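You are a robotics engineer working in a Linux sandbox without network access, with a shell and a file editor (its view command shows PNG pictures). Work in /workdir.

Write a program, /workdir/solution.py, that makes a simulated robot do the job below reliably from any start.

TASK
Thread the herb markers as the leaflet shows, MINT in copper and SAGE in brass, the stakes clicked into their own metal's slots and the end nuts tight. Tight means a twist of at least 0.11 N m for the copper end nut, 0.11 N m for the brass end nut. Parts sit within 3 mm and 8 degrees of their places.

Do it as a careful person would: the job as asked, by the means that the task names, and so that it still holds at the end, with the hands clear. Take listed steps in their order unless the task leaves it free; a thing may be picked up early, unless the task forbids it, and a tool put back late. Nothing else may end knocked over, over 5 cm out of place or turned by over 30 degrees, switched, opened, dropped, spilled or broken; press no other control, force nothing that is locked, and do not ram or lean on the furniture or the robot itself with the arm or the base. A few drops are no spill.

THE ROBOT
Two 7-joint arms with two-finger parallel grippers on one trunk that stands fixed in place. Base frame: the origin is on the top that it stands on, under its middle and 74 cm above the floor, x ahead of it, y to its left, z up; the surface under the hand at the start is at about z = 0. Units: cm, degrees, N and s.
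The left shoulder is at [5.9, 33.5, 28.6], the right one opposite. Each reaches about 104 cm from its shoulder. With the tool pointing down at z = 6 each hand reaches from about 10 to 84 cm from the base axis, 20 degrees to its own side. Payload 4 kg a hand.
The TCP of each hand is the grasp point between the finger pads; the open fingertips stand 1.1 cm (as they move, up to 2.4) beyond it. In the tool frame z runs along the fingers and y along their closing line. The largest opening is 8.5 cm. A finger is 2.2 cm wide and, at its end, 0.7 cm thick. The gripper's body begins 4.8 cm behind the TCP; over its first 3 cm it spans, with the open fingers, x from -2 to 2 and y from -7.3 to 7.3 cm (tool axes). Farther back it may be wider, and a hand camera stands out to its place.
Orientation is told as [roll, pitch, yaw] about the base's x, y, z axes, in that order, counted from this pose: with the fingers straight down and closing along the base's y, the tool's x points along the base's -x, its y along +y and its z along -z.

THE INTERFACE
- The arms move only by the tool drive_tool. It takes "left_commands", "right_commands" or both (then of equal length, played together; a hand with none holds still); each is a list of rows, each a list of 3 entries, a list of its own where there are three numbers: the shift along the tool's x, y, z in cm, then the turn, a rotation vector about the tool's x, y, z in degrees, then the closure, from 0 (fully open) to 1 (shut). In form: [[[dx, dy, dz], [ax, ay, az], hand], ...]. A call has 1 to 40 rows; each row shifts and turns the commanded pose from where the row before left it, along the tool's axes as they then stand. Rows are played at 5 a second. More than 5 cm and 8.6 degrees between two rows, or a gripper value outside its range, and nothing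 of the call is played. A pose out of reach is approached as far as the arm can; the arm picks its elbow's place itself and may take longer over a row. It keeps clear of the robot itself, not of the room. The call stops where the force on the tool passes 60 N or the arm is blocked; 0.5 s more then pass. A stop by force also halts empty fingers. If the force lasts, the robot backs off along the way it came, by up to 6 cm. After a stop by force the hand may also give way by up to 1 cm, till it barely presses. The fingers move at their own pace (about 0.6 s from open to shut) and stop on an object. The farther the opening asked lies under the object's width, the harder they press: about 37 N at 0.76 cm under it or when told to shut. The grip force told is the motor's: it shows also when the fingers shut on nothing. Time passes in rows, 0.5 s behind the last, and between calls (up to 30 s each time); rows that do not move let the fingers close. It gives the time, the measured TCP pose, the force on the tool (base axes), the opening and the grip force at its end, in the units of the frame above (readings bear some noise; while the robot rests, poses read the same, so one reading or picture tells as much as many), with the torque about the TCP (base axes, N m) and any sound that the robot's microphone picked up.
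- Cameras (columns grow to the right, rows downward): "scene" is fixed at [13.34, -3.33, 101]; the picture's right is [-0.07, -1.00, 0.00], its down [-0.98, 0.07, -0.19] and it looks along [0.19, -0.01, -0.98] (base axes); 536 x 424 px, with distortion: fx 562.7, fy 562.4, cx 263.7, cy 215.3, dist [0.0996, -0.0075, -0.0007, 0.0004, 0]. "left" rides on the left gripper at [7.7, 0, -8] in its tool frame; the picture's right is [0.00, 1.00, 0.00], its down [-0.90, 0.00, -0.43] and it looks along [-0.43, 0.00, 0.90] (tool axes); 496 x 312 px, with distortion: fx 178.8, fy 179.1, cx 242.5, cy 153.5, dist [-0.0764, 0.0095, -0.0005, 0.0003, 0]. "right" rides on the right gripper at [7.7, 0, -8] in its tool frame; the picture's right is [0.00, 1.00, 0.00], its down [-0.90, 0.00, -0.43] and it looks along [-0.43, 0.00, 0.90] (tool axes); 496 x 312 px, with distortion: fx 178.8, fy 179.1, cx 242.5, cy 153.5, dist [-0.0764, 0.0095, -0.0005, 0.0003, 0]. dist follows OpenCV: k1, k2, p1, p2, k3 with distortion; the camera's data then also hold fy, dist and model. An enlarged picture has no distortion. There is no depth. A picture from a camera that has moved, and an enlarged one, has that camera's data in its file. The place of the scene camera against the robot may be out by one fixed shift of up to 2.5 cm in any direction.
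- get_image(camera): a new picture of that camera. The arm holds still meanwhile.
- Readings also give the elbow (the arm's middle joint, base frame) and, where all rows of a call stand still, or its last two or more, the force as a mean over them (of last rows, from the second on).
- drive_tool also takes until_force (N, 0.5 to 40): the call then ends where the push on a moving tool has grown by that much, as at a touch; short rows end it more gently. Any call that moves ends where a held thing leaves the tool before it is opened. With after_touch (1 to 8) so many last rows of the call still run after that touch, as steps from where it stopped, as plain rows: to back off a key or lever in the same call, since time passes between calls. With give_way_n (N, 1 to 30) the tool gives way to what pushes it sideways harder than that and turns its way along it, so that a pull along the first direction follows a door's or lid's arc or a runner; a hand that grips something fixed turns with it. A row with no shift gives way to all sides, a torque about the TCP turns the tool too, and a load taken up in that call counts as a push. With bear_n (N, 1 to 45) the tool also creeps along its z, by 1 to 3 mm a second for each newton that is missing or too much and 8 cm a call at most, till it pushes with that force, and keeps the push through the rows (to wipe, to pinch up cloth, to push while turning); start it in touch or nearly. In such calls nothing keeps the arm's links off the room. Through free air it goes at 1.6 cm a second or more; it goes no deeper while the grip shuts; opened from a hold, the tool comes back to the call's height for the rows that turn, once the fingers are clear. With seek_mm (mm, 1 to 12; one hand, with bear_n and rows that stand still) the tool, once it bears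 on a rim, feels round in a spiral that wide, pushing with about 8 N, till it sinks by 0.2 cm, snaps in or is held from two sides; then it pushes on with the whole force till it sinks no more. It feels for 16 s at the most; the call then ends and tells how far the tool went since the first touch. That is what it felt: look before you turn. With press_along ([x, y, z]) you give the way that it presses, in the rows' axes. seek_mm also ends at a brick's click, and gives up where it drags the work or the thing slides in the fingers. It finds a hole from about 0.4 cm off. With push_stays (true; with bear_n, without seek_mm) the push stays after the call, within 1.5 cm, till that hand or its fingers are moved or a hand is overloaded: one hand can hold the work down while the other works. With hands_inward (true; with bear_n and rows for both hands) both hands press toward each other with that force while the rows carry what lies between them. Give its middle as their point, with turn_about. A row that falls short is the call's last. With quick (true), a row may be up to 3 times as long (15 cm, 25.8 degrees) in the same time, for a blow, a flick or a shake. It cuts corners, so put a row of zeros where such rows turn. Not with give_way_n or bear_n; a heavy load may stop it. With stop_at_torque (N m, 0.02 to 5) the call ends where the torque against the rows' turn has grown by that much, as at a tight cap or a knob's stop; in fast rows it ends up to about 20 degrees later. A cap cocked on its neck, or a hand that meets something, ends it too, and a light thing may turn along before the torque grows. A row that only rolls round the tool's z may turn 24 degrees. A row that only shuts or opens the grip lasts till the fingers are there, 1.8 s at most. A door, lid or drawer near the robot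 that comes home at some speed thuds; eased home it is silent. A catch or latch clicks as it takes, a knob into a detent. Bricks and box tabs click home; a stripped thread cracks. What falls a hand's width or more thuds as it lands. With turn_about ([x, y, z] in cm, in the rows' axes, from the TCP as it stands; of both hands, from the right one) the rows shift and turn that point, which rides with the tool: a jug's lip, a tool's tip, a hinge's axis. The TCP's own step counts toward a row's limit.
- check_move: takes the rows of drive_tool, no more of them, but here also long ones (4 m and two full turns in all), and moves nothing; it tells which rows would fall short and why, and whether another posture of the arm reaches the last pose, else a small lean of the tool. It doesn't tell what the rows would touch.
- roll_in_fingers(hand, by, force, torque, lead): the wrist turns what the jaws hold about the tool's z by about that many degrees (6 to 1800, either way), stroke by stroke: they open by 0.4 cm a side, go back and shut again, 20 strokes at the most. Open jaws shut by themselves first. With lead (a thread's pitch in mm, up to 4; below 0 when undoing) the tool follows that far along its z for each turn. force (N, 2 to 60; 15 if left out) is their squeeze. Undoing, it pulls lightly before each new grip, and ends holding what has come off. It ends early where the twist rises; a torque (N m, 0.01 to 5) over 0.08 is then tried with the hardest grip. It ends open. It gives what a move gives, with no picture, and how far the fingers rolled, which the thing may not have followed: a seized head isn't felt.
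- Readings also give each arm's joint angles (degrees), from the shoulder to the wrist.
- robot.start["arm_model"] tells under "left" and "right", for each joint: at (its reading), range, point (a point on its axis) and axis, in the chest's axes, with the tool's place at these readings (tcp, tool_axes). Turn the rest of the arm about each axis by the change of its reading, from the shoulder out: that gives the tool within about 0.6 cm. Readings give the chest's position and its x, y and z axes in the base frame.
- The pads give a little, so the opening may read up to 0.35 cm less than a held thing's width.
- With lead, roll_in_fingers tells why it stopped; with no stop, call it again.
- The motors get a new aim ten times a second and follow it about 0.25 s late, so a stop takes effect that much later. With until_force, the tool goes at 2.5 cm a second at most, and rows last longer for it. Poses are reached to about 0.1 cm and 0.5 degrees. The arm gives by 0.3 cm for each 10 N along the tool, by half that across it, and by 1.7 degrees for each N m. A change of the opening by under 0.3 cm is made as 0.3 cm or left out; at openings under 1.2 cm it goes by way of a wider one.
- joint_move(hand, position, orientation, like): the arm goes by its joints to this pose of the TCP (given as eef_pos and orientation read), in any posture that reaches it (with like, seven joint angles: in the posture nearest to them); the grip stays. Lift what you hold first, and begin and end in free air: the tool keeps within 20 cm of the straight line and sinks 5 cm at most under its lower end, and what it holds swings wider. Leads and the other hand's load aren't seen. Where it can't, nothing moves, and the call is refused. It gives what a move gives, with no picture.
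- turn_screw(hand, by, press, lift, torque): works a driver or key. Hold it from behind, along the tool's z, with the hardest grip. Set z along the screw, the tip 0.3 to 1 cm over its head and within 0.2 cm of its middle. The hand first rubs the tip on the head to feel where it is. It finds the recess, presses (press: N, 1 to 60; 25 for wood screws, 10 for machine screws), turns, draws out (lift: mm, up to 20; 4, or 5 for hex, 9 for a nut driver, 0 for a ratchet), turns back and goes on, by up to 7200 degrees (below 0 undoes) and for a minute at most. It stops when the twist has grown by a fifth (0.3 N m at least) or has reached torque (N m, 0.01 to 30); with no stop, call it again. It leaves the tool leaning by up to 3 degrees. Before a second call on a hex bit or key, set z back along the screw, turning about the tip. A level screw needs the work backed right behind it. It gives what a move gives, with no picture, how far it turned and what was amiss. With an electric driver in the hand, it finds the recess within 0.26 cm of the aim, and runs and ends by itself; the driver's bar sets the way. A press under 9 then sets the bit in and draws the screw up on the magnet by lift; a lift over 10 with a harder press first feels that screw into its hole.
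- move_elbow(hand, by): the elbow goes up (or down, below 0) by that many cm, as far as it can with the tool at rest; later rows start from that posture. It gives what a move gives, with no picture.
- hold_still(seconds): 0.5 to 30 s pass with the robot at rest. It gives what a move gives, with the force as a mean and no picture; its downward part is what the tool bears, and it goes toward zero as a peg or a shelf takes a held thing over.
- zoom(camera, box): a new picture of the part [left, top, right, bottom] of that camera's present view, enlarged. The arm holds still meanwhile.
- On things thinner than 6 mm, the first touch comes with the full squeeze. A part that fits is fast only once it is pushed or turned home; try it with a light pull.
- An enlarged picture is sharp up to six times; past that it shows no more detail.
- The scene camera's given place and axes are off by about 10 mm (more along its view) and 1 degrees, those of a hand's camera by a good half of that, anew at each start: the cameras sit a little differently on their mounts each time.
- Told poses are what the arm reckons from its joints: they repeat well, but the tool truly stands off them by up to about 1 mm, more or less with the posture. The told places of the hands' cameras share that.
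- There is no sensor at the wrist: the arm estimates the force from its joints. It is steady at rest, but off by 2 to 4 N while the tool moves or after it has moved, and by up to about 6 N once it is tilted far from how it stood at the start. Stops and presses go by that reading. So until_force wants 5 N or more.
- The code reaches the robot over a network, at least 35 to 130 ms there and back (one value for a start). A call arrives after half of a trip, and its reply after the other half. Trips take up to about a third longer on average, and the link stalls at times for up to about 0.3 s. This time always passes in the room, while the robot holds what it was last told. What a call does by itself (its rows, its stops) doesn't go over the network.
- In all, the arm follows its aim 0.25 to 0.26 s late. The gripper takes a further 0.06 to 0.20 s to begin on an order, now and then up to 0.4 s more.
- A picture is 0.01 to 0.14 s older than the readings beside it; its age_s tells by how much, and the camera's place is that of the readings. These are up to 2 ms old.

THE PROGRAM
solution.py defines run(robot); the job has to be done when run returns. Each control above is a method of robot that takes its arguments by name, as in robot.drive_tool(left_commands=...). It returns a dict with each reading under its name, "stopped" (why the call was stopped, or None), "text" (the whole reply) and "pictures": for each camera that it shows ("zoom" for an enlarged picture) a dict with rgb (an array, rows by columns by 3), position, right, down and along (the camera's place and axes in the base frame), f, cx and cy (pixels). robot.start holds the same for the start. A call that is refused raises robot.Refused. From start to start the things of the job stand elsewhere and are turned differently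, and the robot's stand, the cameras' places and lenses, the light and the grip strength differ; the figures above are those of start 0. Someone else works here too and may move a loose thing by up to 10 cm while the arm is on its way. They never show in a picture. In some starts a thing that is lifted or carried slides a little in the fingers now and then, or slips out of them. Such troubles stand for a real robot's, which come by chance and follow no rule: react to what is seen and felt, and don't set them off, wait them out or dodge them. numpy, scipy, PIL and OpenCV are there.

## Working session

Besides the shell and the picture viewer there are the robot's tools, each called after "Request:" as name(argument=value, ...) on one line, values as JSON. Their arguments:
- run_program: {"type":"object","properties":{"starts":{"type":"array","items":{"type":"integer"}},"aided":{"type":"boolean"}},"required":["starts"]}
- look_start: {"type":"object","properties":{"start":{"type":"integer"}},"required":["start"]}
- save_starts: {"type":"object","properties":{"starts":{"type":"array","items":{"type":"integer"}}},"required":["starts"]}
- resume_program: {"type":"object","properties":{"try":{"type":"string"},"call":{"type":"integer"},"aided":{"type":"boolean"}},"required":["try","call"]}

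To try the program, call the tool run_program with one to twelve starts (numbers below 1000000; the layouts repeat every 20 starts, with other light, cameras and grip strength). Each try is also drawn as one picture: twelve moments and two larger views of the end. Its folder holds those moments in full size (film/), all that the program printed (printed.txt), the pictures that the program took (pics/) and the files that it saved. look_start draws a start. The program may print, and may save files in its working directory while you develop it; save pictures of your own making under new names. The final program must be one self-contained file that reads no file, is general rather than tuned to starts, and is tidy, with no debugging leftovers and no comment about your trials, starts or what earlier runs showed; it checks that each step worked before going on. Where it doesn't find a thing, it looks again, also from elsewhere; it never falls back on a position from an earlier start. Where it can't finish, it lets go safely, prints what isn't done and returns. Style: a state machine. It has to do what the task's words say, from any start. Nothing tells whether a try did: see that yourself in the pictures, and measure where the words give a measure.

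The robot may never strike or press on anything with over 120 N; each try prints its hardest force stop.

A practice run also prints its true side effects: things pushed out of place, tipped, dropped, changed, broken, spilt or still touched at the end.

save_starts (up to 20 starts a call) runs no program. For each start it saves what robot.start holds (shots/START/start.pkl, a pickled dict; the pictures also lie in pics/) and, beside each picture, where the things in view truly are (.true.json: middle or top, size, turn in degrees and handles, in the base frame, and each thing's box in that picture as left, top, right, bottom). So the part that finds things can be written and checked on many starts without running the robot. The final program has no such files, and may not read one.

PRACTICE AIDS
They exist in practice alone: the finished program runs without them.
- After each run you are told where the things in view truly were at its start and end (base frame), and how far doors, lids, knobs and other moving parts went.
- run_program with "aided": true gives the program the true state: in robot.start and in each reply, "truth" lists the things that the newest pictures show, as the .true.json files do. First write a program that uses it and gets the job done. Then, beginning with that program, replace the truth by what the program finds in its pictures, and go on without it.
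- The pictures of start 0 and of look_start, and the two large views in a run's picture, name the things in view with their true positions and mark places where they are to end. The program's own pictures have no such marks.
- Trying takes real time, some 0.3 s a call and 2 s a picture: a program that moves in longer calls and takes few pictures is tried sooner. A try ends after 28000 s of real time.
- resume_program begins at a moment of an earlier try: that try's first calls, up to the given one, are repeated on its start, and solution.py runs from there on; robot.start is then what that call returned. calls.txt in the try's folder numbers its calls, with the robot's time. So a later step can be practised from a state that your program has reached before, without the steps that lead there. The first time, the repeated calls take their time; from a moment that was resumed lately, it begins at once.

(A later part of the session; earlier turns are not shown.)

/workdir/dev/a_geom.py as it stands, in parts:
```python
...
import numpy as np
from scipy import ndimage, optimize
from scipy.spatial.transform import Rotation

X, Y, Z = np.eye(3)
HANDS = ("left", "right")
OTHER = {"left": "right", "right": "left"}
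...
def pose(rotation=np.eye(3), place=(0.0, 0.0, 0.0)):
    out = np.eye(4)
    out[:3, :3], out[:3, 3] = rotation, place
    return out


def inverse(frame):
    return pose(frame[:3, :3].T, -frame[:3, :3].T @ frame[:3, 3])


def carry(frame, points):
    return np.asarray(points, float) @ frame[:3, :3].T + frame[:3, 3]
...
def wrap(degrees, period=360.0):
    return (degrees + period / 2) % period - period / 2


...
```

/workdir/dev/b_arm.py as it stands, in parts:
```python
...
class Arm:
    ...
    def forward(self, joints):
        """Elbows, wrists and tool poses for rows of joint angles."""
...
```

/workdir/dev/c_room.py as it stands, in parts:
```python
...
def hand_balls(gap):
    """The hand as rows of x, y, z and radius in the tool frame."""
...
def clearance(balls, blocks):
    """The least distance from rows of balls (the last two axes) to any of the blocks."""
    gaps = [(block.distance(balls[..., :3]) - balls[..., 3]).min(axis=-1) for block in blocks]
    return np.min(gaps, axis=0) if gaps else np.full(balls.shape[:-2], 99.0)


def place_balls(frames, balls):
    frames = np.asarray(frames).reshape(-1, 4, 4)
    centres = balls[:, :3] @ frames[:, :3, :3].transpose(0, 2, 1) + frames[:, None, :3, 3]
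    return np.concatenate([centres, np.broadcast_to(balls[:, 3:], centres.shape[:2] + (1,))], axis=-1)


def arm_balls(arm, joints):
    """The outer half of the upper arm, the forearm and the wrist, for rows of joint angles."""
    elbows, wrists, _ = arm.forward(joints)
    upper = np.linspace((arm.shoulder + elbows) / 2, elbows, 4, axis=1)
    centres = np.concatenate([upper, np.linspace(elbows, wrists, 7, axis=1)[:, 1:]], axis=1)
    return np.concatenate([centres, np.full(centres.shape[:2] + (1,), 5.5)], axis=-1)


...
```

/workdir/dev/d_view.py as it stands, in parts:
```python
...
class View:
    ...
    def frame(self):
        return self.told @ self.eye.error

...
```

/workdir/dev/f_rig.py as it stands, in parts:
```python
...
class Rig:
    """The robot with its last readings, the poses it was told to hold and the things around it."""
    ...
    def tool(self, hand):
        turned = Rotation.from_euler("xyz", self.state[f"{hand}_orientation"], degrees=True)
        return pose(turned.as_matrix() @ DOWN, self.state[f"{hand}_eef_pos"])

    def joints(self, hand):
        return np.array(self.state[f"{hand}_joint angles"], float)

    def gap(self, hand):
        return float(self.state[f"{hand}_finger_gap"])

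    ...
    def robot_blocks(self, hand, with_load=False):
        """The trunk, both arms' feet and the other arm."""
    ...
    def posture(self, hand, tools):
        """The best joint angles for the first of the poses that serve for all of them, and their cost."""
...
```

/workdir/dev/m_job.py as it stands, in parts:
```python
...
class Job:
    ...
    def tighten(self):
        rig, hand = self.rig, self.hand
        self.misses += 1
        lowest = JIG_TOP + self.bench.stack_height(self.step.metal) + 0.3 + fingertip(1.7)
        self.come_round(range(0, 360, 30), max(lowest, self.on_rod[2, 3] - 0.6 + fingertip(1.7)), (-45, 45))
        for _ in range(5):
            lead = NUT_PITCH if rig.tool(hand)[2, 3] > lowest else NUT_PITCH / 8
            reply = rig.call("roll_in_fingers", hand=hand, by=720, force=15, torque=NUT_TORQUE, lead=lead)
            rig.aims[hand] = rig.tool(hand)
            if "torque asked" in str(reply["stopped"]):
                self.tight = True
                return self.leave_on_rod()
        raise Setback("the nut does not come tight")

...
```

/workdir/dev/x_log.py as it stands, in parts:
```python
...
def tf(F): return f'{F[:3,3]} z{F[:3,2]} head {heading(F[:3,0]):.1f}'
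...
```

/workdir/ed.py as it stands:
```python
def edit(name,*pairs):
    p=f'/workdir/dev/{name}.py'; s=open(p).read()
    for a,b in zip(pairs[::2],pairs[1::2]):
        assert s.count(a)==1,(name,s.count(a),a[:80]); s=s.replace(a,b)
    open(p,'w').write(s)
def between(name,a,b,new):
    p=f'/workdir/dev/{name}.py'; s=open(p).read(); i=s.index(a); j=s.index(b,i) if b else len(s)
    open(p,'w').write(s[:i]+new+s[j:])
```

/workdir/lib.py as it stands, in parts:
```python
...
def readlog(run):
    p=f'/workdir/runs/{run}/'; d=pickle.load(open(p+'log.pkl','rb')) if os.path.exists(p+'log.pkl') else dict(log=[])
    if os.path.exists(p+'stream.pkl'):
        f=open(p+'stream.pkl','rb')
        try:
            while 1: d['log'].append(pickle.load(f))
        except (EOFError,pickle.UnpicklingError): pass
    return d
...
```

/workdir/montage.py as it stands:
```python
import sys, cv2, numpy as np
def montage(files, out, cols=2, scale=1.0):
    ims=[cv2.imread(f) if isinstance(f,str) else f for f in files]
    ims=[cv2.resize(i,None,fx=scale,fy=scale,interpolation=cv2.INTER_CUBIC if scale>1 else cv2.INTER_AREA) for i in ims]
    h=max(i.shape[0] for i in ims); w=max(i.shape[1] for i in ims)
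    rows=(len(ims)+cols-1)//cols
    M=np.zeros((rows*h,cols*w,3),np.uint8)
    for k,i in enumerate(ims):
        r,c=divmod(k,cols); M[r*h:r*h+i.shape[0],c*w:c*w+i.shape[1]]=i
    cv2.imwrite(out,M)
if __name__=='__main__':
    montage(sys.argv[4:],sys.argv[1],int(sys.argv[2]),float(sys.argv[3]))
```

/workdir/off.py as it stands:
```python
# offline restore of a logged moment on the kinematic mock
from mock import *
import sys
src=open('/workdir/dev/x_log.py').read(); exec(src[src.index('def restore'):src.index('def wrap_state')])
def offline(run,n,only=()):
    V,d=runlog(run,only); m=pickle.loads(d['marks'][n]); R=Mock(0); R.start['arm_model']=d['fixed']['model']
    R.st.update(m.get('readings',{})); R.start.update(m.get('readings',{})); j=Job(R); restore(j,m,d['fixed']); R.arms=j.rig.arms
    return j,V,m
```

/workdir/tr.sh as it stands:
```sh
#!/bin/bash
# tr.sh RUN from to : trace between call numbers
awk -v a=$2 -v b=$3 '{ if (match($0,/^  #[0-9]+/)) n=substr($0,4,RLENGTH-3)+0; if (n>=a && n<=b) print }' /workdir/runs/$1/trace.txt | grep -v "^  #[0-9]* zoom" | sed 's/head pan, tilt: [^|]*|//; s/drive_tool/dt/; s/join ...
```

```bash
cd /workdir && python3 - <<'E'
from ed import *
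edit('a_geom','''def inverse(frame):
    return pose(frame[:3, :3].T, -frame[:3, :3].T @ frame[:3, 3])


''','','''X, Y, Z = np.eye(3)
''','''X, Y, Z = np.eye(3)
''','from scipy import ndimage','from numpy.linalg import inv as inverse\nfrom scipy import ndimage')
E
cat > moves.py <<'E'
# moves.py RUN [from]: changes in the true state between logged pictures
from lib import *
import sys
d=readlog(sys.argv[1]); last={}; n0=int(sys.argv[2]) if len(sys.argv)>2 else 0; n1=int(sys.argv[3]) if len(sys.argv)>3 else 1e9
for l in d['log']:
    out=[]
    for t in l['truth'] or []:
        if 'centre' not in t or 'glass' in t['name'] or t.get('yaw') is None: continue
        c=np.array(t['centre']); k=t['name']
        if k in last:
            c0,y0,n=last[k]
            if np.linalg.norm(c-c0)>.25 or abs(wrap(t['yaw']-y0))>2.5: out.append(f"{k.replace(' letter bead','')} (since {n}) {c0}->{c} yaw {wrap(t['yaw']-y0):+.0f}"); last[k]=(c,t['yaw'],l['n'])
            else: last[k]=(c0,y0,l['n'])
        else: last[k]=(c,t['yaw'],l['n'])
    if out and n0<=l['n']<=n1: print(l['tag'],'; '.join(out))
E
python3 moves.py 021_start0 484; echo; python3 moves.py 021_start24 526
```

```text
485_thread brass end nut (since 481) [20.  -8.   0.9]->[43.1 -6.1 21.5] yaw +122
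494_check brass end nut (since 487) [43.1 -6.1 21.5]->[43.2 -6.1 18.3] yaw +86
558_find_part threading jig (since 556) [38.7 -6.2  3.7]->[38.6 -4.4  5. ] yaw +0; teal (since 556) [34.2 -6.2 10.7]->[34.  -1.5 11.4] yaw +0; pink (since 556) [34.2 -6.2 12.5]->[34.1 -0.8 13. ] yaw +0; yellow (since 556) [34.2 -6.2 14.3]->[34.  -0.1 14.7] yaw -1; red (since 556) [34.2 -6.2 16.1]->[34.   0.7 16.3] yaw +0; blue (since 556) [43.2 -6.1 10.7]->[43.1 -1.3 11.4] yaw +1; green (since 556) [43.2 -6.2 12.5]->[43.1 -0.6 13. ] yaw +1; orange (since 556) [43.2 -6.2 14.3]->[43.1  0.2 14.7] yaw +1; purple (since 556) [43.3 -6.2 16.1]->[43.   0.9 16.3] yaw +0; copper marker stake (since 556) [34.2 -6.2  9.5]->[34.1 -2.1 10.3] yaw +1; copper end nut (since 556) [34.2 -6.3 17.9]->[34.   1.4 17.9] yaw +0; brass marker stake (since 556) [43.2 -6.1  9.5]->[43.1 -1.9 10.3] yaw +1; brass end nut (since 556) [43.2 -6.1 18.3]->[43.   1.8 18.3] yaw +0
561_find_part threading jig (since 558) [38.6 -4.4  5. ]->[38.7 -6.   3.7] yaw -1; teal (since 558) [34.  -1.5 11.4]->[34.1 -6.1 10.7] yaw -1; pink (since 558) [34.1 -0.8 13. ]->[34.2 -6.1 12.5] yaw -1; yellow (since 558) [34.  -0.1 14.7]->[34.1 -6.1 14.3] yaw +0; red (since 558) [34.   0.7 16.3]->[34.1 -6.1 16.1] yaw -1; blue (since 558) [43.1 -1.3 11.4]->[43.2 -6.1 10.7] yaw +4; green (since 558) [43.1 -0.6 13. ]->[43.2 -6.  12.5] yaw +5; orange (since 558) [43.1  0.2 14.7]->[43.2 -5.9 14.3] yaw +2; purple (since 558) [43.   0.9 16.3]->[43.2 -6.  16.1] yaw +10; copper marker stake (since 558) [34.1 -2.1 10.3]->[34.2 -6.1  9.5] yaw -1; copper end nut (since 558) [34.   1.4 17.9]->[34.2 -6.1 17.9] yaw -1; brass marker stake (since 558) [43.1 -1.9 10.3]->[43.2 -6.   9.5] yaw -1; brass end nut (since 558) [43.   1.8 18.3]->[43.2 -6.  18.3] yaw +2
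570_find_part threading jig (since 568) [38.7 -6.   3.7]->[38.7 -4.1  5. ] yaw +0; teal (since 568) [34.1 -6.1 10.7]->[34.1 -1.2 11.4] yaw +0; pink (since 568) [34.2 -6.1 12.5]->[34.1 -0.4 13. ] yaw +1; yellow (since 568) [34.1 -6.1 14.3]->[34.1  0.3 14.6] yaw +0; red (since 568) [34.1 -6.1 16.1]->[34.1  1.1 16.3] yaw +0; blue (since 568) [43.2 -6.1 10.7]->[43.2 -1.2 11.4] yaw +1; green (since 568) [43.2 -6.  12.5]->[43.1 -0.3 13. ] yaw +1; orange (since 568) [43.2 -5.9 14.3]->[43.1  0.4 14.6] yaw +0; purple (since 568) [43.2 -6.  16.1]->[43.1  1.2 16.3] yaw +1; copper marker stake (since 568) [34.2 -6.1  9.5]->[34.2 -1.7 10.3] yaw +0; copper end nut (since 568) [34.2 -6.1 17.9]->[34.1  1.8 17.9] yaw +1; brass marker stake (since 568) [43.2 -6.   9.5]->[43.2 -1.6 10.3] yaw +0; brass end nut (since 568) [43.2 -6.  18.3]->[43.1  2.1 18.3] yaw -2
573_find_part threading jig (since 570) [38.7 -4.1  5. ]->[38.6 -5.7  3.7] yaw -1; teal (since 570) [34.1 -1.2 11.4]->[34.1 -5.5 10.7] yaw -2; pink (since 570) [34.1 -0.4 13. ]->[34.1 -5.6 12.5] yaw -2; yellow (since 570) [34.1  0.3 14.6]->[34.1 -5.6 14.3] yaw -2; red (since 570) [34.1  1.1 16.3]->[34.1 -5.6 16.1] yaw -2; blue (since 570) [43.2 -1.2 11.4]->[43.1 -5.8 10.7] yaw -15; green (since 570) [43.1 -0.3 13. ]->[43.1 -5.8 12.5] yaw -15; orange (since 570) [43.1  0.4 14.6]->[43.1 -5.8 14.3] yaw -20; purple (since 570) [43.1  1.2 16.3]->[43.1 -5.8 16.1] yaw -25; copper marker stake (since 570) [34.2 -1.7 10.3]->[34.1 -5.6  9.5] yaw -2; copper end nut (since 570) [34.1  1.8 17.9]->[34.1 -5.6 17.9] yaw -2; brass marker stake (since 570) [43.2 -1.6 10.3]->[43.1 -5.8  9.5] yaw -2; brass end nut (since 570) [43.1  2.1 18.3]->[43.1 -5.8 18.3] yaw +9
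580_find_part threading jig (since 578) [38.6 -5.7  3.7]->[39.5 -4.6  3.7] yaw -8; teal (since 578) [34.1 -5.5 10.7]->[35.  -3.8 10.7] yaw -7; pink (since 578) [34.1 -5.6 12.5]->[35.  -3.9 12.5] yaw -8; yellow (since 578) [34.1 -5.6 14.3]->[35.  -3.9 14.3] yaw -8; red (since 578) [34.1 -5.6 16.1]->[35.  -3.8 16.1] yaw -7; blue (since 578) [43.1 -5.8 10.7]->[43.9 -5.3 10.7] yaw -9; green (since 578) [43.1 -5.8 12.5]->[43.9 -5.2 12.5] yaw -9; orange (since 578) [43.1 -5.8 14.3]->[43.9 -5.2 14.3] yaw -9; purple (since 578) [43.1 -5.8 16.1]->[43.9 -5.2 16.1] yaw -11; copper marker stake (since 578) [34.1 -5.6  9.5]->[35.  -3.9  9.5] yaw -7; copper end nut (since 578) [34.1 -5.6 17.9]->[35.  -3.9 17.9] yaw -8; brass marker stake (since 578) [43.1 -5.8  9.5]->[43.9 -5.3  9.5] yaw -7; brass end nut (since 578) [43.1 -5.8 18.3]->[43.9 -5.3 18.3] yaw -7
591_find_part threading jig (since 589) [39.5 -4.6  3.7]->[39.6 -4.3  3.7] yaw +2; blue (since 589) [43.9 -5.3 10.7]->[44.  -4.8 10.7] yaw +1; green (since 589) [43.9 -5.2 12.5]->[44.  -4.8 12.5] yaw +2; orange (since 589) [43.9 -5.2 14.3]->[44.  -4.8 14.3] yaw +3; purple (since 589) [43.9 -5.2 16.1]->[44.  -4.8 16.1] yaw +1; brass marker stake (since 589) [43.9 -5.3  9.5]->[44.  -4.9  9.5] yaw +1; brass end nut (since 589) [43.9 -5.3 18.3]->[44.  -4.9 18.3] yaw -68

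528_thread brass end nut (since 524) [ 43.9 -34.1   0.9]->[25.6 -9.4 21.7] yaw +135
536_check brass end nut (since 529) [25.6 -9.4 21.7]->[25.5 -9.5 18.3] yaw +72
555_check blue (since 546) [25.4 -9.6 10.7]->[25.3 -9.3 10.7] yaw -79; green (since 546) [25.5 -9.5 12.5]->[25.3 -9.4 12.5] yaw -118; orange (since 546) [25.5 -9.5 14.3]->[25.3 -9.3 14.3] yaw -162; purple (since 546) [25.5 -9.5 16.1]->[25.3 -9.4 16.1] yaw -165; brass end nut (since 546) [25.5 -9.5 18.3]->[25.3 -9.3 17.9] yaw +13
```

```bash
cd /workdir && for r in 020_start3 020_start7 021_start8 021_start20 021_start24 021_start29 021_start0; do echo $r; grep -B1 "roll_in_fingers" runs/$r/trace.txt | grep -v "^--" | sed "s/head pan, tilt: [^|]*|//; s/{'by.*'lead': /lead /; s/{'until_force': 6.0}//; s/roll_in_fingers/roll/;s/z\[[^]]*\]//; s/stopped: the twist at the wrist rose to the//" | cut -c1-170; done; ./tr.sh 021_start0 552 558
```

```text
020_start3
  #534 t=963 drive_tool right  -> [27.56 -3.26 19.72]  yaw 180 gap 3.41 F[-0.4  0.   0.3] 
  #535 t=1021 roll right lead 0.8} -> [27.51 -3.28 19.64]  yaw 180 gap 2.6 F[ 0.6  0.3 -1. ] fingers rolled: 720.0 | strokes: 6
  #536 t=1078 roll right lead 0.1} -> [27.5  -3.29 19.52]  yaw 179 gap 2.56 F[ 0.   0.6 -0.5] fingers rolled: 720.0 | strokes: 6
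  #537 t=1119 roll right lead 0.1} -> [27.53 -3.29 19.47]  yaw 114 gap 2.6 F[-1.5  1.4  0.2] fingers rolled: 446.0 | strokes: 5 |  torque asked for
  #606 t=1237 drive_tool right  -> [32.98  3.98 20.12]  yaw -180 gap 3.41 F[-1.  -0.5  1.4] 
  #607 t=1298 roll right lead 0.8} -> [32.89  3.99 19.93]  yaw -180 gap 2.52 F[ 0.4  1.  -0.4] fingers rolled: 720.0 | strokes: 6
  #608 t=1358 roll right lead 0.8} -> [32.88  4.04 19.73]  yaw -179 gap 2.52 F[-1.9  0.9  0.4] fingers rolled: 720.0 | strokes: 6
  #609 t=1408 roll right lead 0.8} -> [32.95  4.02 19.63]  yaw 146 gap 2.52 F[-1.3 -0.2 -0.5] fingers rolled: 444.0 | strokes: 6 |  torque asked for
020_start7
  #493 t=915 drive_tool right  -> [43.45  2.5  20.13]  yaw 150 gap 3.4 F[ 1.9 -1.6  0.1] 
  #494 t=974 roll right lead 0.8} -> [43.38  2.38 19.99]  yaw 149 gap 2.52 F[ 1.2 -1.6 -1.3] fingers rolled: 720.0 | strokes: 6
  #495 t=1032 roll right lead 0.8} -> [43.44  2.35 19.81]  yaw 149 gap 2.52 F[ 1.3 -0.9 -2. ] fingers rolled: 720.0 | strokes: 6
  #496 t=1074 roll right lead 0.8} -> [43.49  2.31 19.68]  yaw 128 gap 2.52 F[ 1.6 -0.8  0.1] fingers rolled: 415.0 | strokes: 5 |  torque asked for
  #530 t=1135 drive_tool right  -> [35.22 -1.25 20.13]  yaw -180 gap 3.4 F[ 0.1 -0.1 -2.2] 
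  #531 t=1196 roll right lead 0.8} -> [35.14 -1.31 20.03]  yaw -179 gap 2.52 F[ 2.2 -0.5 -2.4] fingers rolled: 720.0 | strokes: 6
  #532 t=1256 roll right lead 0.8} -> [35.18 -1.27 19.94]  yaw -179 gap 2.52 F[ 2.1  0.6 -0.5] fingers rolled: 720.0 | strokes: 6
  #533 t=1298 roll right lead 0.8} -> [35.2  -1.26 19.85]  yaw 157 gap 2.52 F[-0.7 -0.7 -2.3] fingers rolled: 428.0 | strokes: 5 |  torque asked for
021_start8
  #549 t=1009 drive_tool right  -> [25.13  8.54 20.14]  yaw 180 gap 3.4 F[2.2 0.9 0.6] 
  #550 t=1068 roll right lead 0.8} -> [25.07  8.55 20.07]  yaw 180 gap 2.61 F[-0.5  0.4 -1.6] fingers rolled: 720.0 | strokes: 6
  #551 t=1126 roll right lead 0.8} -> [25.07  8.56 19.91]  yaw 180 gap 2.61 F[ 0.9  0.8 -1.6] fingers rolled: 720.0 | strokes: 6
  #552 t=1168 roll right lead 0.8} -> [25.15  8.53 19.96]  yaw 110 gap 2.61 F[ 0.9 -0.2 -0.9] fingers rolled: 466.0 | strokes: 5 |  torque asked for
  #582 t=1220 drive_tool right  -> [33.57  6.4  19.98]  yaw -180 gap 3.4 F[ 0.3 -0.5  1.4] 
  #583 t=1280 roll right lead 0.8} -> [33.77  6.37 19.9 ]  yaw -180 gap 2.57 F[ 0.3  1.1 -0.5] fingers rolled: 720.0 | strokes: 6
  #584 t=1339 roll right lead 0.8} -> [33.89  6.38 19.74]  yaw 180 gap 2.61 F[ 0.5  0.6 -0.8] fingers rolled: 720.0 | strokes: 6
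  #585 t=1381 roll right lead 0.8} -> [33.9   6.35 19.65]  yaw 154 gap 2.51 F[-1.3  1.  -1.6] fingers rolled: 435.0 | strokes: 5 |  torque asked for
021_start20
  #419 t=763 drive_tool right  -> [34.29 -6.21 20.12]  yaw -180 gap 3.39 F[-0.9  0.6  1.5] 
  #420 t=820 roll right lead 0.8} -> [34.24 -6.3  20.  ]  yaw -180 gap 2.52 F[-1.4  0.4 -0.9] fingers rolled: 720.0 | strokes: 6
  #421 t=878 roll right lead 0.8} -> [34.27 -6.3  19.88]  yaw 180 gap 2.48 F[0.2 1.9 1. ] fingers rolled: 720.0 | strokes: 6
  #422 t=920 roll right lead 0.8} -> [34.25 -6.31 19.74]  yaw 158 gap 2.52 F[-0.8  0.5  1.6] fingers rolled: 430.0 | strokes: 5 |  torque asked for
  #474 t=1003 drive_tool right  -> [43.21 -6.09 20.13]  yaw 150 gap 3.39 F[-0.9  1.7  0.7] 
  #475 t=1064 roll right lead 0.8} -> [43.24 -6.13 19.88]  yaw 150 gap 2.59 F[-1.   1.3 -0.3] fingers rolled: 720.0 | strokes: 6
  #476 t=1124 roll right lead 0.8} -> [43.25 -6.12 19.7 ]  yaw 150 gap 2.52 F[0.1 0.7 0.3] fingers rolled: 720.0 | strokes: 6
  #477 t=1166 roll right lead 0.1} -> [43.3  -6.13 19.54]  yaw 108 gap 2.52 F[ 0.2  0.9 -0.7] fingers rolled: 460.0 | strokes: 5 |  torque asked for
021_start24
  #486 t=852 drive_tool right  -> [ 34.09 -11.92  20.07]  yaw 150 gap 3.4 F[ 1.4 -0.2  1.2] 
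  #487 t=910 roll right lead 0.8} -> [ 34.07 -11.91  19.91]  yaw 150 gap 2.52 F[ 1.8 -0.5 -1. ] fingers rolled: 720.0 | strokes: 5
  #488 t=967 roll right lead 0.8} -> [ 34.11 -11.95  19.7 ]  yaw 150 gap 2.52 F[2.2 0.5 1. ] fingers rolled: 720.0 | strokes: 6
  #489 t=1009 roll right lead 0.1} -> [ 34.12 -11.91  19.61]  yaw 101 gap 2.52 F[1.8 0.9 0.3] fingers rolled: 435.0 | strokes: 5 |  torque asked for
  #547 t=1106 drive_tool right  -> [25.42 -9.47 20.04]  yaw 180 gap 3.4 F[ 2.1 -0.2  0.9] 
  #548 t=1163 roll right lead 0.8} -> [25.33 -9.25 19.55]  yaw 180 gap 2.59 F[ 1.9 -0.7  0.1] fingers rolled: 720.0 | strokes: 6
  #549 t=1220 roll right lead 0.1} -> [25.35 -9.23 19.4 ]  yaw 180 gap 2.52 F[ 1.3  0.  -0.8] fingers rolled: 720.0 | strokes: 6
  #550 t=1282 roll right lead 0.1} -> [25.26 -9.2  19.38]  yaw 172 gap 2.48 F[3.  0.4 0.2] fingers rolled: 605.0 | strokes: 7
  #551 t=1307 roll right lead 0.1} -> [25.3  -9.19 19.41]  yaw -142 gap 2.59 F[ 2.  -0.3 -0.2] fingers rolled: 113.0 | strokes: 4 |  torque asked for
021_start29
  #456 t=784 drive_tool right  -> [24.62 -0.68 20.13]  yaw 180 gap 3.4 F[0.9 1.1 0.8] 
  #457 t=842 roll right lead 0.8} -> [24.66 -0.62 20.03]  yaw 180 gap 2.59 F[ 0.7  2.  -0.6] fingers rolled: 720.0 | strokes: 6
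  #458 t=899 roll right lead 0.8} -> [24.69 -0.63 19.85]  yaw 180 gap 2.59 F[ 1.7  0.3 -0.6] fingers rolled: 720.0 | strokes: 6
  #459 t=949 roll right lead 0.8} -> [24.66 -0.63 19.71]  yaw -111 gap 2.59 F[ 1.4  0.8 -0.2] fingers rolled: 461.0 | strokes: 6 |  torque asked for
  #511 t=1043 drive_tool right  -> [33.15 -3.63 20.15]  yaw -180 gap 3.4 F[1.4 1.  0.6] 
  #512 t=1100 roll right lead 0.8} -> [33.18 -3.57 20.02]  yaw 180 gap 2.57 F[1.7 0.  0.2] fingers rolled: 720.0 | strokes: 6
  #513 t=1153 roll right lead 0.8} -> [33.15 -3.6  19.86]  yaw -0 gap 2.59 F[0.5 0.5 0. ] fingers rolled: 720.0 | strokes: 5
  #514 t=1212 roll right lead 0.8} -> [33.2  -3.65 19.64]  yaw 129 gap 2.51 F[ 1.1  2.4 -1.3] fingers rolled: 464.0 | strokes: 6 |  torque asked for
021_start0
  #447 t=789 drive_tool right  -> [34.24 -6.31 20.18]  yaw -180 gap 3.39 F[0.  1.  1.2] 
  #448 t=847 roll right lead 0.8} -> [34.2  -6.3  20.03]  yaw 180 gap 2.59 F[0.9 0.1 0.6] fingers rolled: 720.0 | strokes: 6
  #449 t=904 roll right lead 0.8} -> [34.27 -6.3  19.96]  yaw 179 gap 2.52 F[ 0.1  0.8 -0.3] fingers rolled: 720.0 | strokes: 6
  #450 t=945 roll right lead 0.8} -> [34.21 -6.32 19.86]  yaw 160 gap 2.52 F[0.3 0.2 0.1] fingers rolled: 430.0 | strokes: 5 |  torque asked for
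    recognise: [ 29.83 -10.05   0.9 ] floors [0.0] -> None [truth threading jig err [-8.87 -3.85 -2.8 ] yaw 1.0]
== FIND_PART after #552 t=1159 : brass end nut on the brass stake
  #553 t=1164 jm right  -> [22.44 -7.61 22.05] z[ 0. -0. -1.] yaw -135 gap 3.01 F[-0.4  0.8 -0.4] 
  #554 t=1166 jm right  -> [ 43.17 -11.13  24.33] z[-0.26 -0.   -0.97] yaw -180 gap 3.01 F[-1.1  0.7  1.8] 
  #555 t=1167 jm right  -> [ 43.13 -11.09  21.35] z[-0.26 -0.   -0.97] yaw -180 gap 3.01 F[0.5 0.8 1.6] 
  #557 t=1169 dt right  -> [43.13  2.93 21.46] z[-0.26 -0.01 -0.97] yaw -180 gap 3.01 F[ 0.5 -1.3  2.8] 
    recognise: [43.32 -4.09  8.3 ] floors [7.4] -> None [truth round glass bead err [ 0.22 -2.19 -1.7 ] yaw -40.0]
  cpu 3.4
== FIND_PART after #558 t=1169 : brass end nut on the brass stake
```

```bash
cd /workdir && cat > t53.py <<'E'
from off import *
import time
def why(rig,hand,a,b):
    path=np.linspace(a,b,12); tools=rig.arms[hand].forward(path)[2]
    out=[]
    for q,T in zip(path,tools):
        balls=place_balls(T,np.vstack([hand_balls(rig.gap(hand)),rig.loads[hand]])); ab=arm_balls(rig.arms[hand],q)
        rows=[(float(clearance(balls,bl)[0]),'h:'+(n if isinstance(n,str) else 'spot')) for n,bl in list(rig.things.items())+[('robot',rig.robot_blocks(hand,True))] if bl]+[(float(clearance(ab,bl)[0]),'a:'+(n if isinstance(n,str) else 'spot')) for n,bl in list(rig.things.items())+[('robot',rig.robot_blocks(hand))] if bl]
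        r=min(rows); out.append(f'{r[1]} {r[0]:.1f}')
    return ' | '.join(out)
_route=Rig.route
def route(self,hand,goal,posture):
    t=time.time()
    try: r=_route(self,hand,goal,posture); print('  route ok',hand,len(r),'%.1fs'%(time.time()-t),'turn',sum(np.abs(a-b).max() for a,b in zip([self.joints(hand)]+r,r)).round()); return r
    except Setback:
        print('FAIL',hand,'from',tf(self.tool(hand)),self.joints(hand).round(),'\n   to',tf(goal),posture.round(),'\n   other',tf(self.tool(OTHER[hand])),'\n  ',why(self,hand,self.joints(hand),posture)); raise
Rig.route=route
for run,n in(('021_start21',133),('021_start21',487),('021_start25',474),('021_start24',200),('021_start22',466),('021_start22',488)):
    j,V,m=offline(run,n); print(run,n,m['state'],'jig',tf(j.bench.jig))
    try: getattr(j,m['state'].lower())()
    except Setback as e: print('  ',e)
E
python3 t53.py
```

```text
021_start21 133 PICK_PART jig [27.62 -6.19  7.4 ] z[0. 0. 1.] head -97.6
FAIL right from [ 21.04 -11.26  14.81] z[-0.26 -0.01 -0.97] head -0.3 [ -3.  30. -63. 123.  18.  53. -71.] 
   to [ 21.14 -16.75   8.72] z[ 0.   -0.17 -0.98] head 90.1 [  6.  40. -69. 137.  53.  54. -26.] 
   other [40.01 39.96 32.03] z[ 0. -0. -1.] head -119.8 
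   h:copper 3.3 | h:copper 3.2 | h:copper 2.4 | h:copper 1.7 | h:copper 1.0 | h:copper 0.5 | h:copper 0.3 | h:copper 0.5 | h:copper 1.1 | h:copper 2.0 | h:jig 2.6 | h:jig 2.3
   there is no free way for the right arm
021_start21 487 SET_DOWN jig [27.59 -6.17  7.4 ] z[0. 0. 1.] head -97.7
FAIL left from [37.42  6.48 10.02] z[ 0.17 -0.3  -0.94] head 119.8 [-11.  42. -64. 127.  76.  31. 133.] 
   to [ 46.23 -28.     9.46] z[ 0.82 -0.   -0.57] head -0.0 [  67.   67.  -22.   63.   85.   71. -121.] 
   other [ 40.05 -39.97  32.04] z[ 0.  0. -1.] head -120.0 
   h:brass 5.6 | h:leaflet 3.4 | h:leaflet 0.9 | h:leaflet -1.5 | h:leaflet -3.6 | h:leaflet -5.3 | h:leaflet -6.5 | h:leaflet -5.0 | h:leaflet -2.8 | h:leaflet -0.5 | h:leaflet 3.5 | a:robot 4.2
   there is no free way for the left arm
021_start25 474 SET_DOWN jig [25.13 -1.92  7.4 ] z[-0.  0.  1.] head 127.7
FAIL left from [36.33  8.75  9.92] z[-0.17 -0.3  -0.94] head 60.2 [ 23.  30.   0. 116. -32.  41. -58.] 
   to [ 46.06 -29.98   9.31] z[ 0.87 -0.   -0.5 ] head -0.0 [  70.   71.  -21.   58.   89.   74. -121.] 
   other [ 39.97 -39.99  31.98] z[-0. -0. -1.] head -60.1 
   h:leaflet 5.3 | h:leaflet 4.0 | h:leaflet 2.6 | h:leaflet 1.1 | h:leaflet -0.2 | h:leaflet -1.3 | h:leaflet -2.9 | h:leaflet -4.8 | h:leaflet -6.0 | h:leaflet -4.7 | h:leaflet 0.8 | a:robot 2.6
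   there is no free way for the left arm
021_start24 200 PICK_PART jig [ 29.76 -10.66   7.4 ] z[ 0. -0.  1.] head -16.0
FAIL right from [ 44.35 -33.04  13.19] z[ 0.  0. -1.] head -0.0 [-34.  33. -49. 112.  32.  50. -32.] 
   to [ 47.99 -39.99   8.71] z[-0.  0. -1.] head 0.0 [-40.  42. -46. 107.  40.  49. -27.] 
   other [40.01 40.03 32.  ] z[-0.  0. -1.] head -90.1 
   h:leaflet 3.5 | h:leaflet 4.0 | h:leaflet 4.2 | h:leaflet 4.1 | h:workspace 3.8 | h:workspace 3.5 | h:workspace 3.1 | h:workspace 2.8 | h:workspace 2.5 | h:workspace 2.2 | h:workspace 1.9 | h:workspace 1.7
   there is no free way for the right arm
021_start22 466 PICK_PART jig [23.44 -5.38  7.4 ] z[0. 0. 1.] head 43.2
FAIL left from [14.81  6.32  9.97] z[-0.5   0.   -0.87] head 180.0 [ 27.  35. -28. 121. -11.  47. 135.] 
   to [-1.32 14.76  6.18] z[ 0.77 -0.29 -0.57] head -20.5 [138.  59. -35. 128.  52.  76. 157.] 
   other [ 39.99 -40.03  32.03] z[ 0.  0. -1.] head -30.1 
   h:robot 5.7 | h:robot 1.6 | h:robot -1.5 | h:robot 0.9 | a:robot -0.8 | a:robot -7.0 | a:robot -8.5 | a:robot -7.9 | a:robot -8.1 | a:robot -2.1 | h:spot 2.5 | h:workspace 3.4
   there is no free way for the left arm
021_start22 488 PICK_PART jig [23.47 -5.34  7.4 ] z[0. 0. 1.] head 43.1
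FAIL left from [14.8   6.39  9.97] z[-0.5   0.   -0.87] head 179.9 [ 27.  35. -28. 121. -11.  47. 135.] 
   to [-1.3  14.77  6.18] z[ 0.77 -0.29 -0.57] head -20.5 [138.  59. -35. 128.  52.  76. 157.] 
   other [ 39.99 -40.03  32.03] z[ 0.  0. -1.] head -30.1 
   h:robot 5.7 | h:robot 1.6 | h:robot -1.5 | h:robot 0.9 | a:robot -0.8 | a:robot -7.0 | a:robot -8.5 | a:robot -7.9 | a:robot -8.1 | a:robot -2.1 | h:spot 2.5 | h:workspace 3.4
   there is no free way for the left arm
```

```bash
cd /workdir && ./tr.sh 021_start26 222 276 200 | grep -v "take_in"; echo;  ./tr.sh 021_start22 406 424 200 | grep -v "take_in"; echo; ./tr.sh 021_start0 232 246 200| grep -v "take_in"
```

```text
  #222 t=440 dt left  -> [27.78 33.04 14.25] z[-0. -0. -1.] yaw -180 gap 3.39 F[-0.4  0.3 -1. ] 
  #223 t=443 jm left  -> [31.44 26.07  9.85] z[-0. -0. -1.] yaw 148 gap 3.39 F[-0.2  1.3  1.2] 
    follow: share 0.84 moved [-0.01 -0.    0.01] -1.0 [truth teal letter bead err [ 0.03 -0.02  0.01] yaw -123.0]
  #225 t=444 dt left  -> [31.4  26.08  6.35] z[ 0. -0. -1.] yaw 147 gap 3.39 F[-1.4  0.9  0.2] 
  #226 t=445 dt left {'until_force': 6.0} -> [31.41 26.1   3.9 ] z[ 0. -0. -1.] yaw 147 gap 3.39 F[-0.9 -0.4  0.8] 
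  #227 t=446 dt left  -> [31.41 26.1   3.89] z[ 0. -0. -1.] yaw 147 gap 1.79 F[-1.1 -0.7  0.8] 
    in_fingers: agree 0.75 held [0.   0.02 2.21] z[ 0. -0. -1.] change [0.   0.02 0.  ] 0.0 [truth teal letter bead err [ 0.01 -0.02 -0.02] yaw -123.0]
  #229 t=448 dt left  -> [31.37 26.03 10.95] z[-0.  0. -1.] yaw 147 gap 1.79 F[-1.7  1.3 -0.4] 
== THREAD after #229 t=448 : T bead on the copper stake
  #230 t=450 jm left  -> [35.68 21.66 14.56] z[ 0.02  0.02 -1.  ] yaw 135 gap 0.0 F[ 0.5 -1.8  0.4] stopped (left hand): the held thing left the tool
  #231 t=452 jm left  -> [31.28 26.05 10.93] z[-0. -0. -1.] yaw 147 gap 0.0 F[-1.8 -0.8 -1.3] 
  SETBACK the left arm did not get to its goal: stopped (left hand): the held thing left the tool
== RECOVER after #231 t=452 : T bead on the copper stake
== SEARCH after #231 t=452 : T bead on the copper stake
  #232 t=461 jm left  -> [37.04 26.05 35.66] z[-0.19 -0.   -0.98] yaw 0 gap 0.0 F[-1.5  0.6 -1.7] 
== FIND_PART after #233 t=461 : T bead on the copper stake
  #234 t=466 jm left  -> [31.33 34.87 14.28] z[-0. -0. -1.] yaw 45 gap 0.0 F[-1.4 -1.5  1.2] 
  #236 t=468 dt left  -> [41.23 24.89 14.29] z[-0. -0. -1.] yaw 45 gap 0.0 F[-0.6 -0.9  0.1] 
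    recognise: [33.78 27.34  1.7 ] floors [0.8] -> T bead [33.79 27.42  1.66] z[-0.93  0.37 -0.09] head 68.2 level False [truth teal letter bead err [ 0.09 -0.08 -0.04] yaw 102.0]
== FIND_PART after #237 t=468 : T bead on the copper stake
== PICK_PART after #237 t=468 : T bead on the copper stake
    plan_grasp: left cost 13.5 tool z[-0.02 -0.27 -0.96] y[-0.93  0.37 -0.09] opening 3.4 held [-0.4   0.    2.21] z[-0.  1. -0.]
  #238 t=474 jm left  -> [39.98 40.03 32.07] z[ 0. -0. -1.] yaw 60 gap 0.0 F[-2.8  0.  -1. ] 
    plan_grasp: right cost 13.2 tool z[ 0.14  0.13 -0.98] y[ 0.93 -0.37  0.09] opening 3.4 held [0.   0.   2.21] z[-0. -1.  0.]
  #239 t=476 dt right  -> [ 40.02 -39.96  32.02] z[ 0.  0. -1.] yaw -90 gap 3.36 F[-1.7 -0.2  1. ] 
  #240 t=480 jm right  -> [ 53.09 -11.38  28.09] z[ 0.09  0.09 -0.99] yaw -102 gap 3.36 F[-0.4 -0.4  0.9] 
  #241 t=484 jm right  -> [32.6  26.41  9.69] z[ 0.14  0.13 -0.98] yaw -111 gap 3.36 F[-1.  -0.6  1.3] 
    follow: share 0.55 moved [-0.01 -0.   -0.  ] 4.9 [truth teal letter bead err [ 0.08 -0.08 -0.04] yaw 102.0]
  #243 t=485 dt right  -> [33.18 26.81  6.17] z[ 0.13  0.14 -0.98] yaw -106 gap 3.36 F[-0.2  0.   1.5] 
  #244 t=486 dt right {'until_force': 6.0} -> [33.47 27.11  3.79] z[ 0.13  0.14 -0.98] yaw -106 gap 3.36 F[-0.4 -0.4  0.8] 
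  #245 t=487 dt right  -> [33.47 27.11  3.81] z[ 0.13  0.14 -0.98] yaw -106 gap 1.79 F[-0.2 -0.3  1.1] 
    in_fingers: agree 0.63 held [-0.03 -0.01  2.21] z[-0. -1. -0.] change [-0.03 -0.01  0.  ] 0.0 [truth teal letter bead err [-0.05 -0.11 -0.17] yaw 154.0]
  #247 t=489 dt right  -> [33.46 27.1  10.83] z[ 0.13  0.14 -0.98] yaw -106 gap 1.79 F[ 0.  -0.4  1.3] 
  cpu 3.1
== SET_DOWN after #247 t=489 : T bead on the copper stake
  #248 t=495 jm right  -> [21.69  3.86 10.19] z[ 0.15  0.08 -0.98] yaw -150 gap 1.79 F[-0.9  0.   0.6] 
    in_fingers: agree 0.66 held [-0.04  0.02  2.21] z[ 0. -1. -0.] change [-0.    0.03 -0.  ] 0.0 [truth teal letter bead err [-0.09 -0.1  -0.19] yaw 87.0]
  #250 t=496 dt right  -> [21.7   3.8   5.09] z[ 0.15  0.09 -0.98] yaw -150 gap 1.79 F[-1.   0.7  0.9] 
  #251 t=498 dt right {'until_force': 6.0} -> [21.68  3.86  3.16] z[ 0.15  0.09 -0.98] yaw -150 gap 1.79 F[-0.7  0.9  0.2] 
  #252 t=498 dt right  -> [21.69  3.84  3.12] z[ 0.14  0.09 -0.99] yaw -150 gap 3.23 F[0.1 0.  0.7] 
  #253 t=500 dt right  -> [21.69  3.71 10.17] z[ 0.15  0.09 -0.98] yaw -150 gap 3.23 F[0.4 0.4 0.4] 
== FIND_PART after #253 t=500 : T bead on the copper stake
  #254 t=502 jm right  -> [21.79  3.8  22.01] z[ 0.15  0.09 -0.98] yaw -150 gap 3.23 F[-0.2 -0.4  0.8] 
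  #255 t=507 jm right  -> [ 39.98 -39.98  32.03] z[ 0. -0. -1.] yaw 60 gap 3.23 F[-0.7  1.   0. ] 
  #256 t=512 jm left  -> [25.52 10.98 13.55] z[ 0. -0. -1.] yaw -0 gap 0.0 F[-1.6 -0.9  1.5] 
  #258 t=513 dt left  -> [25.55 -2.98 13.52] z[-0.  0. -1.] yaw -0 gap 0.0 F[-1.8  1.8 -1. ] 
    recognise: [22.    4.02  0.98] floors [0.0] -> T bead [22.13  3.98  0.94] z[-0.48  0.88  0.  ] head 28.6 level True [truth teal letter bead err [ 0.03 -0.02  0.04] yaw 29.0]
== FIND_PART after #259 t=513 : T bead on the copper stake
== PICK_PART after #259 t=513 : T bead on the copper stake
    plan_grasp: left cost 9.0 tool z[ 0.08 -0.15 -0.98] y[0.88 0.48 0.  ] opening 3.4 held [0.   0.   2.21] z[ 0.98 -0.   -0.17]
  #260 t=515 dt left  -> [25.53 -2.94 13.54] z[ 0. -0. -1.] yaw -0 gap 3.39 F[-1.8  1.5 -0.6] 
  #261 t=518 jm left  -> [21.44  5.32  8.94] z[ 0.08 -0.15 -0.98] yaw -61 gap 3.39 F[-1.2 -1.1  1.4] 
    follow: share 0.84 moved [0.06 0.04 0.01] 0.0 [truth teal letter bead err [0.09 0.02 0.01] yaw 29.0]
  #263 t=519 dt left  -> [21.71  4.69  5.37] z[ 0.08 -0.15 -0.98] yaw -61 gap 3.39 F[-1.7  1.   0.8] 
  #264 t=521 dt left {'until_force': 6.0} -> [22.06  4.37  3.19] z[ 0.08 -0.15 -0.98] yaw -61 gap 3.39 F[-1.9  0.9 -0.4] 
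  #265 t=522 dt left  -> [22.06  4.38  3.18] z[ 0.08 -0.15 -0.98] yaw -61 gap 1.79 F[-1.9  1.  -0.3] 
    in_fingers: agree 0.66 held [ 0.07 -0.01  2.21] z[ 0.98  0.   -0.17] change [ 0.07 -0.01  0.  ] 0.0 [truth teal letter bead err [ 0.   -0.01  0.09] yaw 150.0]
  #267 t=523 dt left  -> [21.99  4.37 10.11] z[ 0.08 -0.15 -0.98] yaw -61 gap 1.79 F[-0.6  1.2  0.2] 
== SET_DOWN after #267 t=523 : T bead on the copper stake
  #268 t=530 jm left  -> [15.64 -2.96  9.3 ] z[-0.75 -0.43 -0.5 ] yaw 30 gap 0.0 F[-2.5  2.3  3.7] stopped (left hand): the held thing left the tool
  #269 t=535 jm left  -> [21.94  4.31 10.11] z[ 0.08 -0.16 -0.98] yaw -62 gap 0.0 F[-0.3  0.8 -0.6] 
  SETBACK the left arm did not get to its goal: stopped (left hand): the held thing left the tool
== RECOVER after #269 t=535 : T bead on the copper stake
== SEARCH after #269 t=535 : T bead on the copper stake
  #270 t=538 jm left  -> [27.9   4.06 35.67] z[-0.19 -0.   -0.98] yaw 0 gap 0.0 F[ 0.2  0.6 -1.4] 
    track_jig: moved 0.13141974570694478 share 0.91 [35.1  -7.45  7.4 ] z[0. 0. 1.] head 82.6
== FIND_PART after #271 t=538 : T bead on the copper stake
  #272 t=542 jm left  -> [17.53 -2.88 12.1 ] z[-0.19  0.19 -0.96] yaw -45 gap 0.0 F[-1.7  2.1 -1.6] 
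  #274 t=544 dt left  -> [  7.65 -12.75  12.11] z[-0.19  0.19 -0.96] yaw -45 gap 0.0 F[-1.   0.1 -0.5] 
    recognise: [ 7.89 -3.05  0.9 ] floors [0.0] -> T bead [ 8.09 -2.99  1.38] z[ 0.83 -0.55  0.  ] head 56.6 level True [truth teal letter bead err [0.09 0.11 0.48] yaw -34.0]
== FIND_PART after #275 t=544 : T bead on the copper stake
== PICK_PART after #275 t=544 : T bead on the copper stake
    plan_grasp: left None
  #276 t=551 jm left  -> [39.39  8.04 24.55] z[-0.14 -0.07 -0.99] yaw 8 gap 0.0 F[-1.1  0.8 -0.3] 

  #406 t=734 jm left  -> [35.78 23.03 35.65] z[-0.19  0.   -0.98] yaw -0 gap 2.99 F[ 1.1 -0.2 -1.7] head pan, tilt: [-1.1, 66.9]
== FIND_PART after #407 t=734 : S bead on the brass stake
  #408 t=739 jm left  -> [18.65 20.69 12.96] z[-0.26  0.   -0.97] yaw -0 gap 2.99 F[ 2.1  0.1 -0.2] head pan, tilt: [-1.1, 66.9]
  #410 t=741 dt left  -> [18.64  6.7  12.85] z[-0.26  0.   -0.97] yaw -0 gap 2.99 F[ 0.4  1.3 -1.7] head pan, tilt: [-1.1, 66.9]
    recognise: [11.91 13.69  1.7 ] floors [0.0, 0.8] -> S bead [11.7  13.61  0.74] z[0. 0. 1.] head -4.0 level True [truth purple letter bead err [-0.    0.01 -0.16] yaw -4.0]
  cpu 3.1
== FIND_PART after #411 t=741 : S bead on the brass stake
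== PICK_PART after #411 t=741 : S bead on the brass stake
    plan_grasp: left cost 5.6 tool z[-0.42  0.03 -0.91] y[0.07 1.   0.  ] opening 3.4 held [-0.7   0.    2.21] z[ 0.42  0.   -0.91]
  #412 t=746 dt left  -> [18.63  6.71 12.89] z[-0.26  0.   -0.97] yaw -0 gap 3.39 F[ 0.1  1.7 -1.6] head pan, tilt: [-1.1, 66.9]
  #413 t=747 jm left  -> [14.54 13.41  8.64] z[-0.42  0.03 -0.91] yaw -4 gap 3.39 F[ 2.  -0.1 -1.9] head pan, tilt: [-1.1, 66.9]
    follow: share 0.94 moved [ 0.02 -0.02  0.01] -0.0 [truth purple letter bead err [ 0.02 -0.01  0.01] yaw -4.0]
  #415 t=748 dt left  -> [13.03 13.53  5.34] z[-0.42  0.03 -0.91] yaw -4 gap 3.39 F[ 0.6  0.  -2.1] head pan, tilt: [-1.1, 66.9]
  #416 t=750 dt left {'until_force': 6.0} -> [12.01 13.54  3.2 ] z[-0.42  0.03 -0.91] yaw -4 gap 3.39 F[ 0.8 -0.1 -2.1] head pan, tilt: [-1.1, 66.9]
  #417 t=751 dt left  -> [12.01 13.54  3.2 ] z[-0.42  0.03 -0.91] yaw -4 gap 1.8 F[ 0.9  0.1 -2. ] head pan, tilt: [-1.1, 66.9]
    in_fingers: agree 0.70 held [-0.7   0.02  2.21] z[ 0.42 -0.   -0.91] change [ 0.    0.02 -0.  ] 0.0 [truth purple letter bead err [ 0.01 -0.02  0.  ] yaw -4.0]
  #419 t=752 dt left  -> [12.01 13.59 10.24] z[-0.42  0.03 -0.91] yaw -4 gap 1.8 F[ 0.5 -2.1 -1. ] head pan, tilt: [-1.1, 66.9]
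== SET_DOWN after #419 t=752 : S bead on the brass stake
  #420 t=754 jm left  -> [13.12  8.8  10.18] z[-0.43  0.02 -0.9 ] yaw -2 gap 0.0 F[ 0.2 -2.2 -0.6]  stopped (left hand): the held thing left the tool
  #421 t=755 jm left  -> [12.02 13.56 10.19] z[-0.43  0.03 -0.9 ] yaw -4 gap 0.0 F[ 1.5 -0.2  1.3] head pan, tilt: [-1.1, 66.9]
  SETBACK the left arm did not get to its goal: stopped (left hand): the held thing left the tool
== RECOVER after #421 t=755 : S bead on the brass stake
== SEARCH after #421 t=755 : S bead on the brass stake
  #422 t=759 jm left  -> [25.76 13.58 35.66] z[-0.19 -0.   -0.98] yaw 0 gap 0.0 F[ 0.4 -0.4  0.1] head pan, tilt: [-1.1, 66.9]
    track_jig: moved 0.16910583626475167 share 0.91 [23.42 -5.45  7.4 ] z[0. 0. 1.] head 43.3
== FIND_PART after #423 t=759 : S bead on the brass stake
  SETBACK the left arm finds no pose for its next move
== RECOVER after #423 t=759 : S bead on the brass stake
== SEARCH after #423 t=759 : S bead on the brass stake
  #424 t=761 jm left  -> [26.74 12.01 35.66] z[-0.19 -0.   -0.98] yaw 0 gap 0.0 F[ 0.8  1.5 -0.9] head pan, tilt: [-1.1, 66.9]

    follow: share 0.74 moved [-0.04 -0.03  0.  ] -0.1 [truth teal letter bead err [-0.04  0.    0.  ] yaw 172.0]
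  #233 t=454 dt left  -> [38.02 18.93  6.3 ] z[-0.  0. -1.] yaw 81 gap 3.43 F[-0.6  2.   1.8] 
  #234 t=455 dt left {'until_force': 6.0} -> [38.   18.87  3.94] z[ 0.  0. -1.] yaw 81 gap 3.43 F[0.  1.4 1.1] 
  #235 t=456 dt left  -> [38.   18.88  3.95] z[ 0.  0. -1.] yaw 81 gap 1.78 F[-0.3  1.6  1.4] 
    in_fingers: agree 0.67 held [-0.02 -0.01  2.21] z[ 0. -0. -1.] change [-0.02 -0.01  0.  ] 0.0 [truth teal letter bead err [ 0.01 -0.09  0.04] yaw 171.0]
  #237 t=458 dt left  -> [38.03 18.89 10.88] z[ 0.  0. -1.] yaw 81 gap 1.78 F[0.8 1.9 2.3] 
== THREAD after #237 t=458 : T bead on the copper stake
  #238 t=460 jm left  -> [39.3  16.05 12.4 ] z[ 0.   -0.01 -1.  ] yaw 82 gap 0.0 F[-0.1  1.8  2.7] stopped (left hand): the held thing left the tool
  #239 t=461 jm left  -> [38.11 18.96 10.93] z[ 0. -0. -1.] yaw 81 gap 0.0 F[-0.2  3.6  1.4] 
  SETBACK the left arm did not get to its goal: stopped (left hand): the held thing left the tool
== RECOVER after #239 t=461 : T bead on the copper stake
== SEARCH after #239 t=461 : T bead on the copper stake
  #240 t=467 jm left  -> [43.94 18.98 35.67] z[-0.19  0.   -0.98] yaw 0 gap 0.0 F[1.5 1.7 0.4] 
== FIND_PART after #241 t=467 : T bead on the copper stake
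  #242 t=472 jm left  -> [36.91 24.6  14.31] z[-0.  0. -1.] yaw 45 gap 0.0 F[-0.6  3.1  1.1] 
  #244 t=474 dt left  -> [46.84 14.7  14.25] z[-0.  0. -1.] yaw 45 gap 0.0 F[0.6 2.  0.3] 
    recognise: [39.34 17.1   1.7 ] floors [0.8] -> T bead [39.26 17.02  1.56] z[0. 0. 1.] head -9.4 level True [truth teal letter bead err [-0.04  0.02 -0.14] yaw 172.0]
== FIND_PART after #245 t=474 : T bead on the copper stake
== PICK_PART after #245 t=474 : T bead on the copper stake
    plan_grasp: left cost 2.4 tool z[ 0.  0. -1.] y[0.16 0.99 0.  ] opening 3.4 held [0.7  0.   2.21] z[ 0.  0. -1.]
  #246 t=477 dt left  -> [46.81 14.75 14.26] z[-0.  0. -1.] yaw 45 gap 3.39 F[0.7 1.9 0.3] 
```

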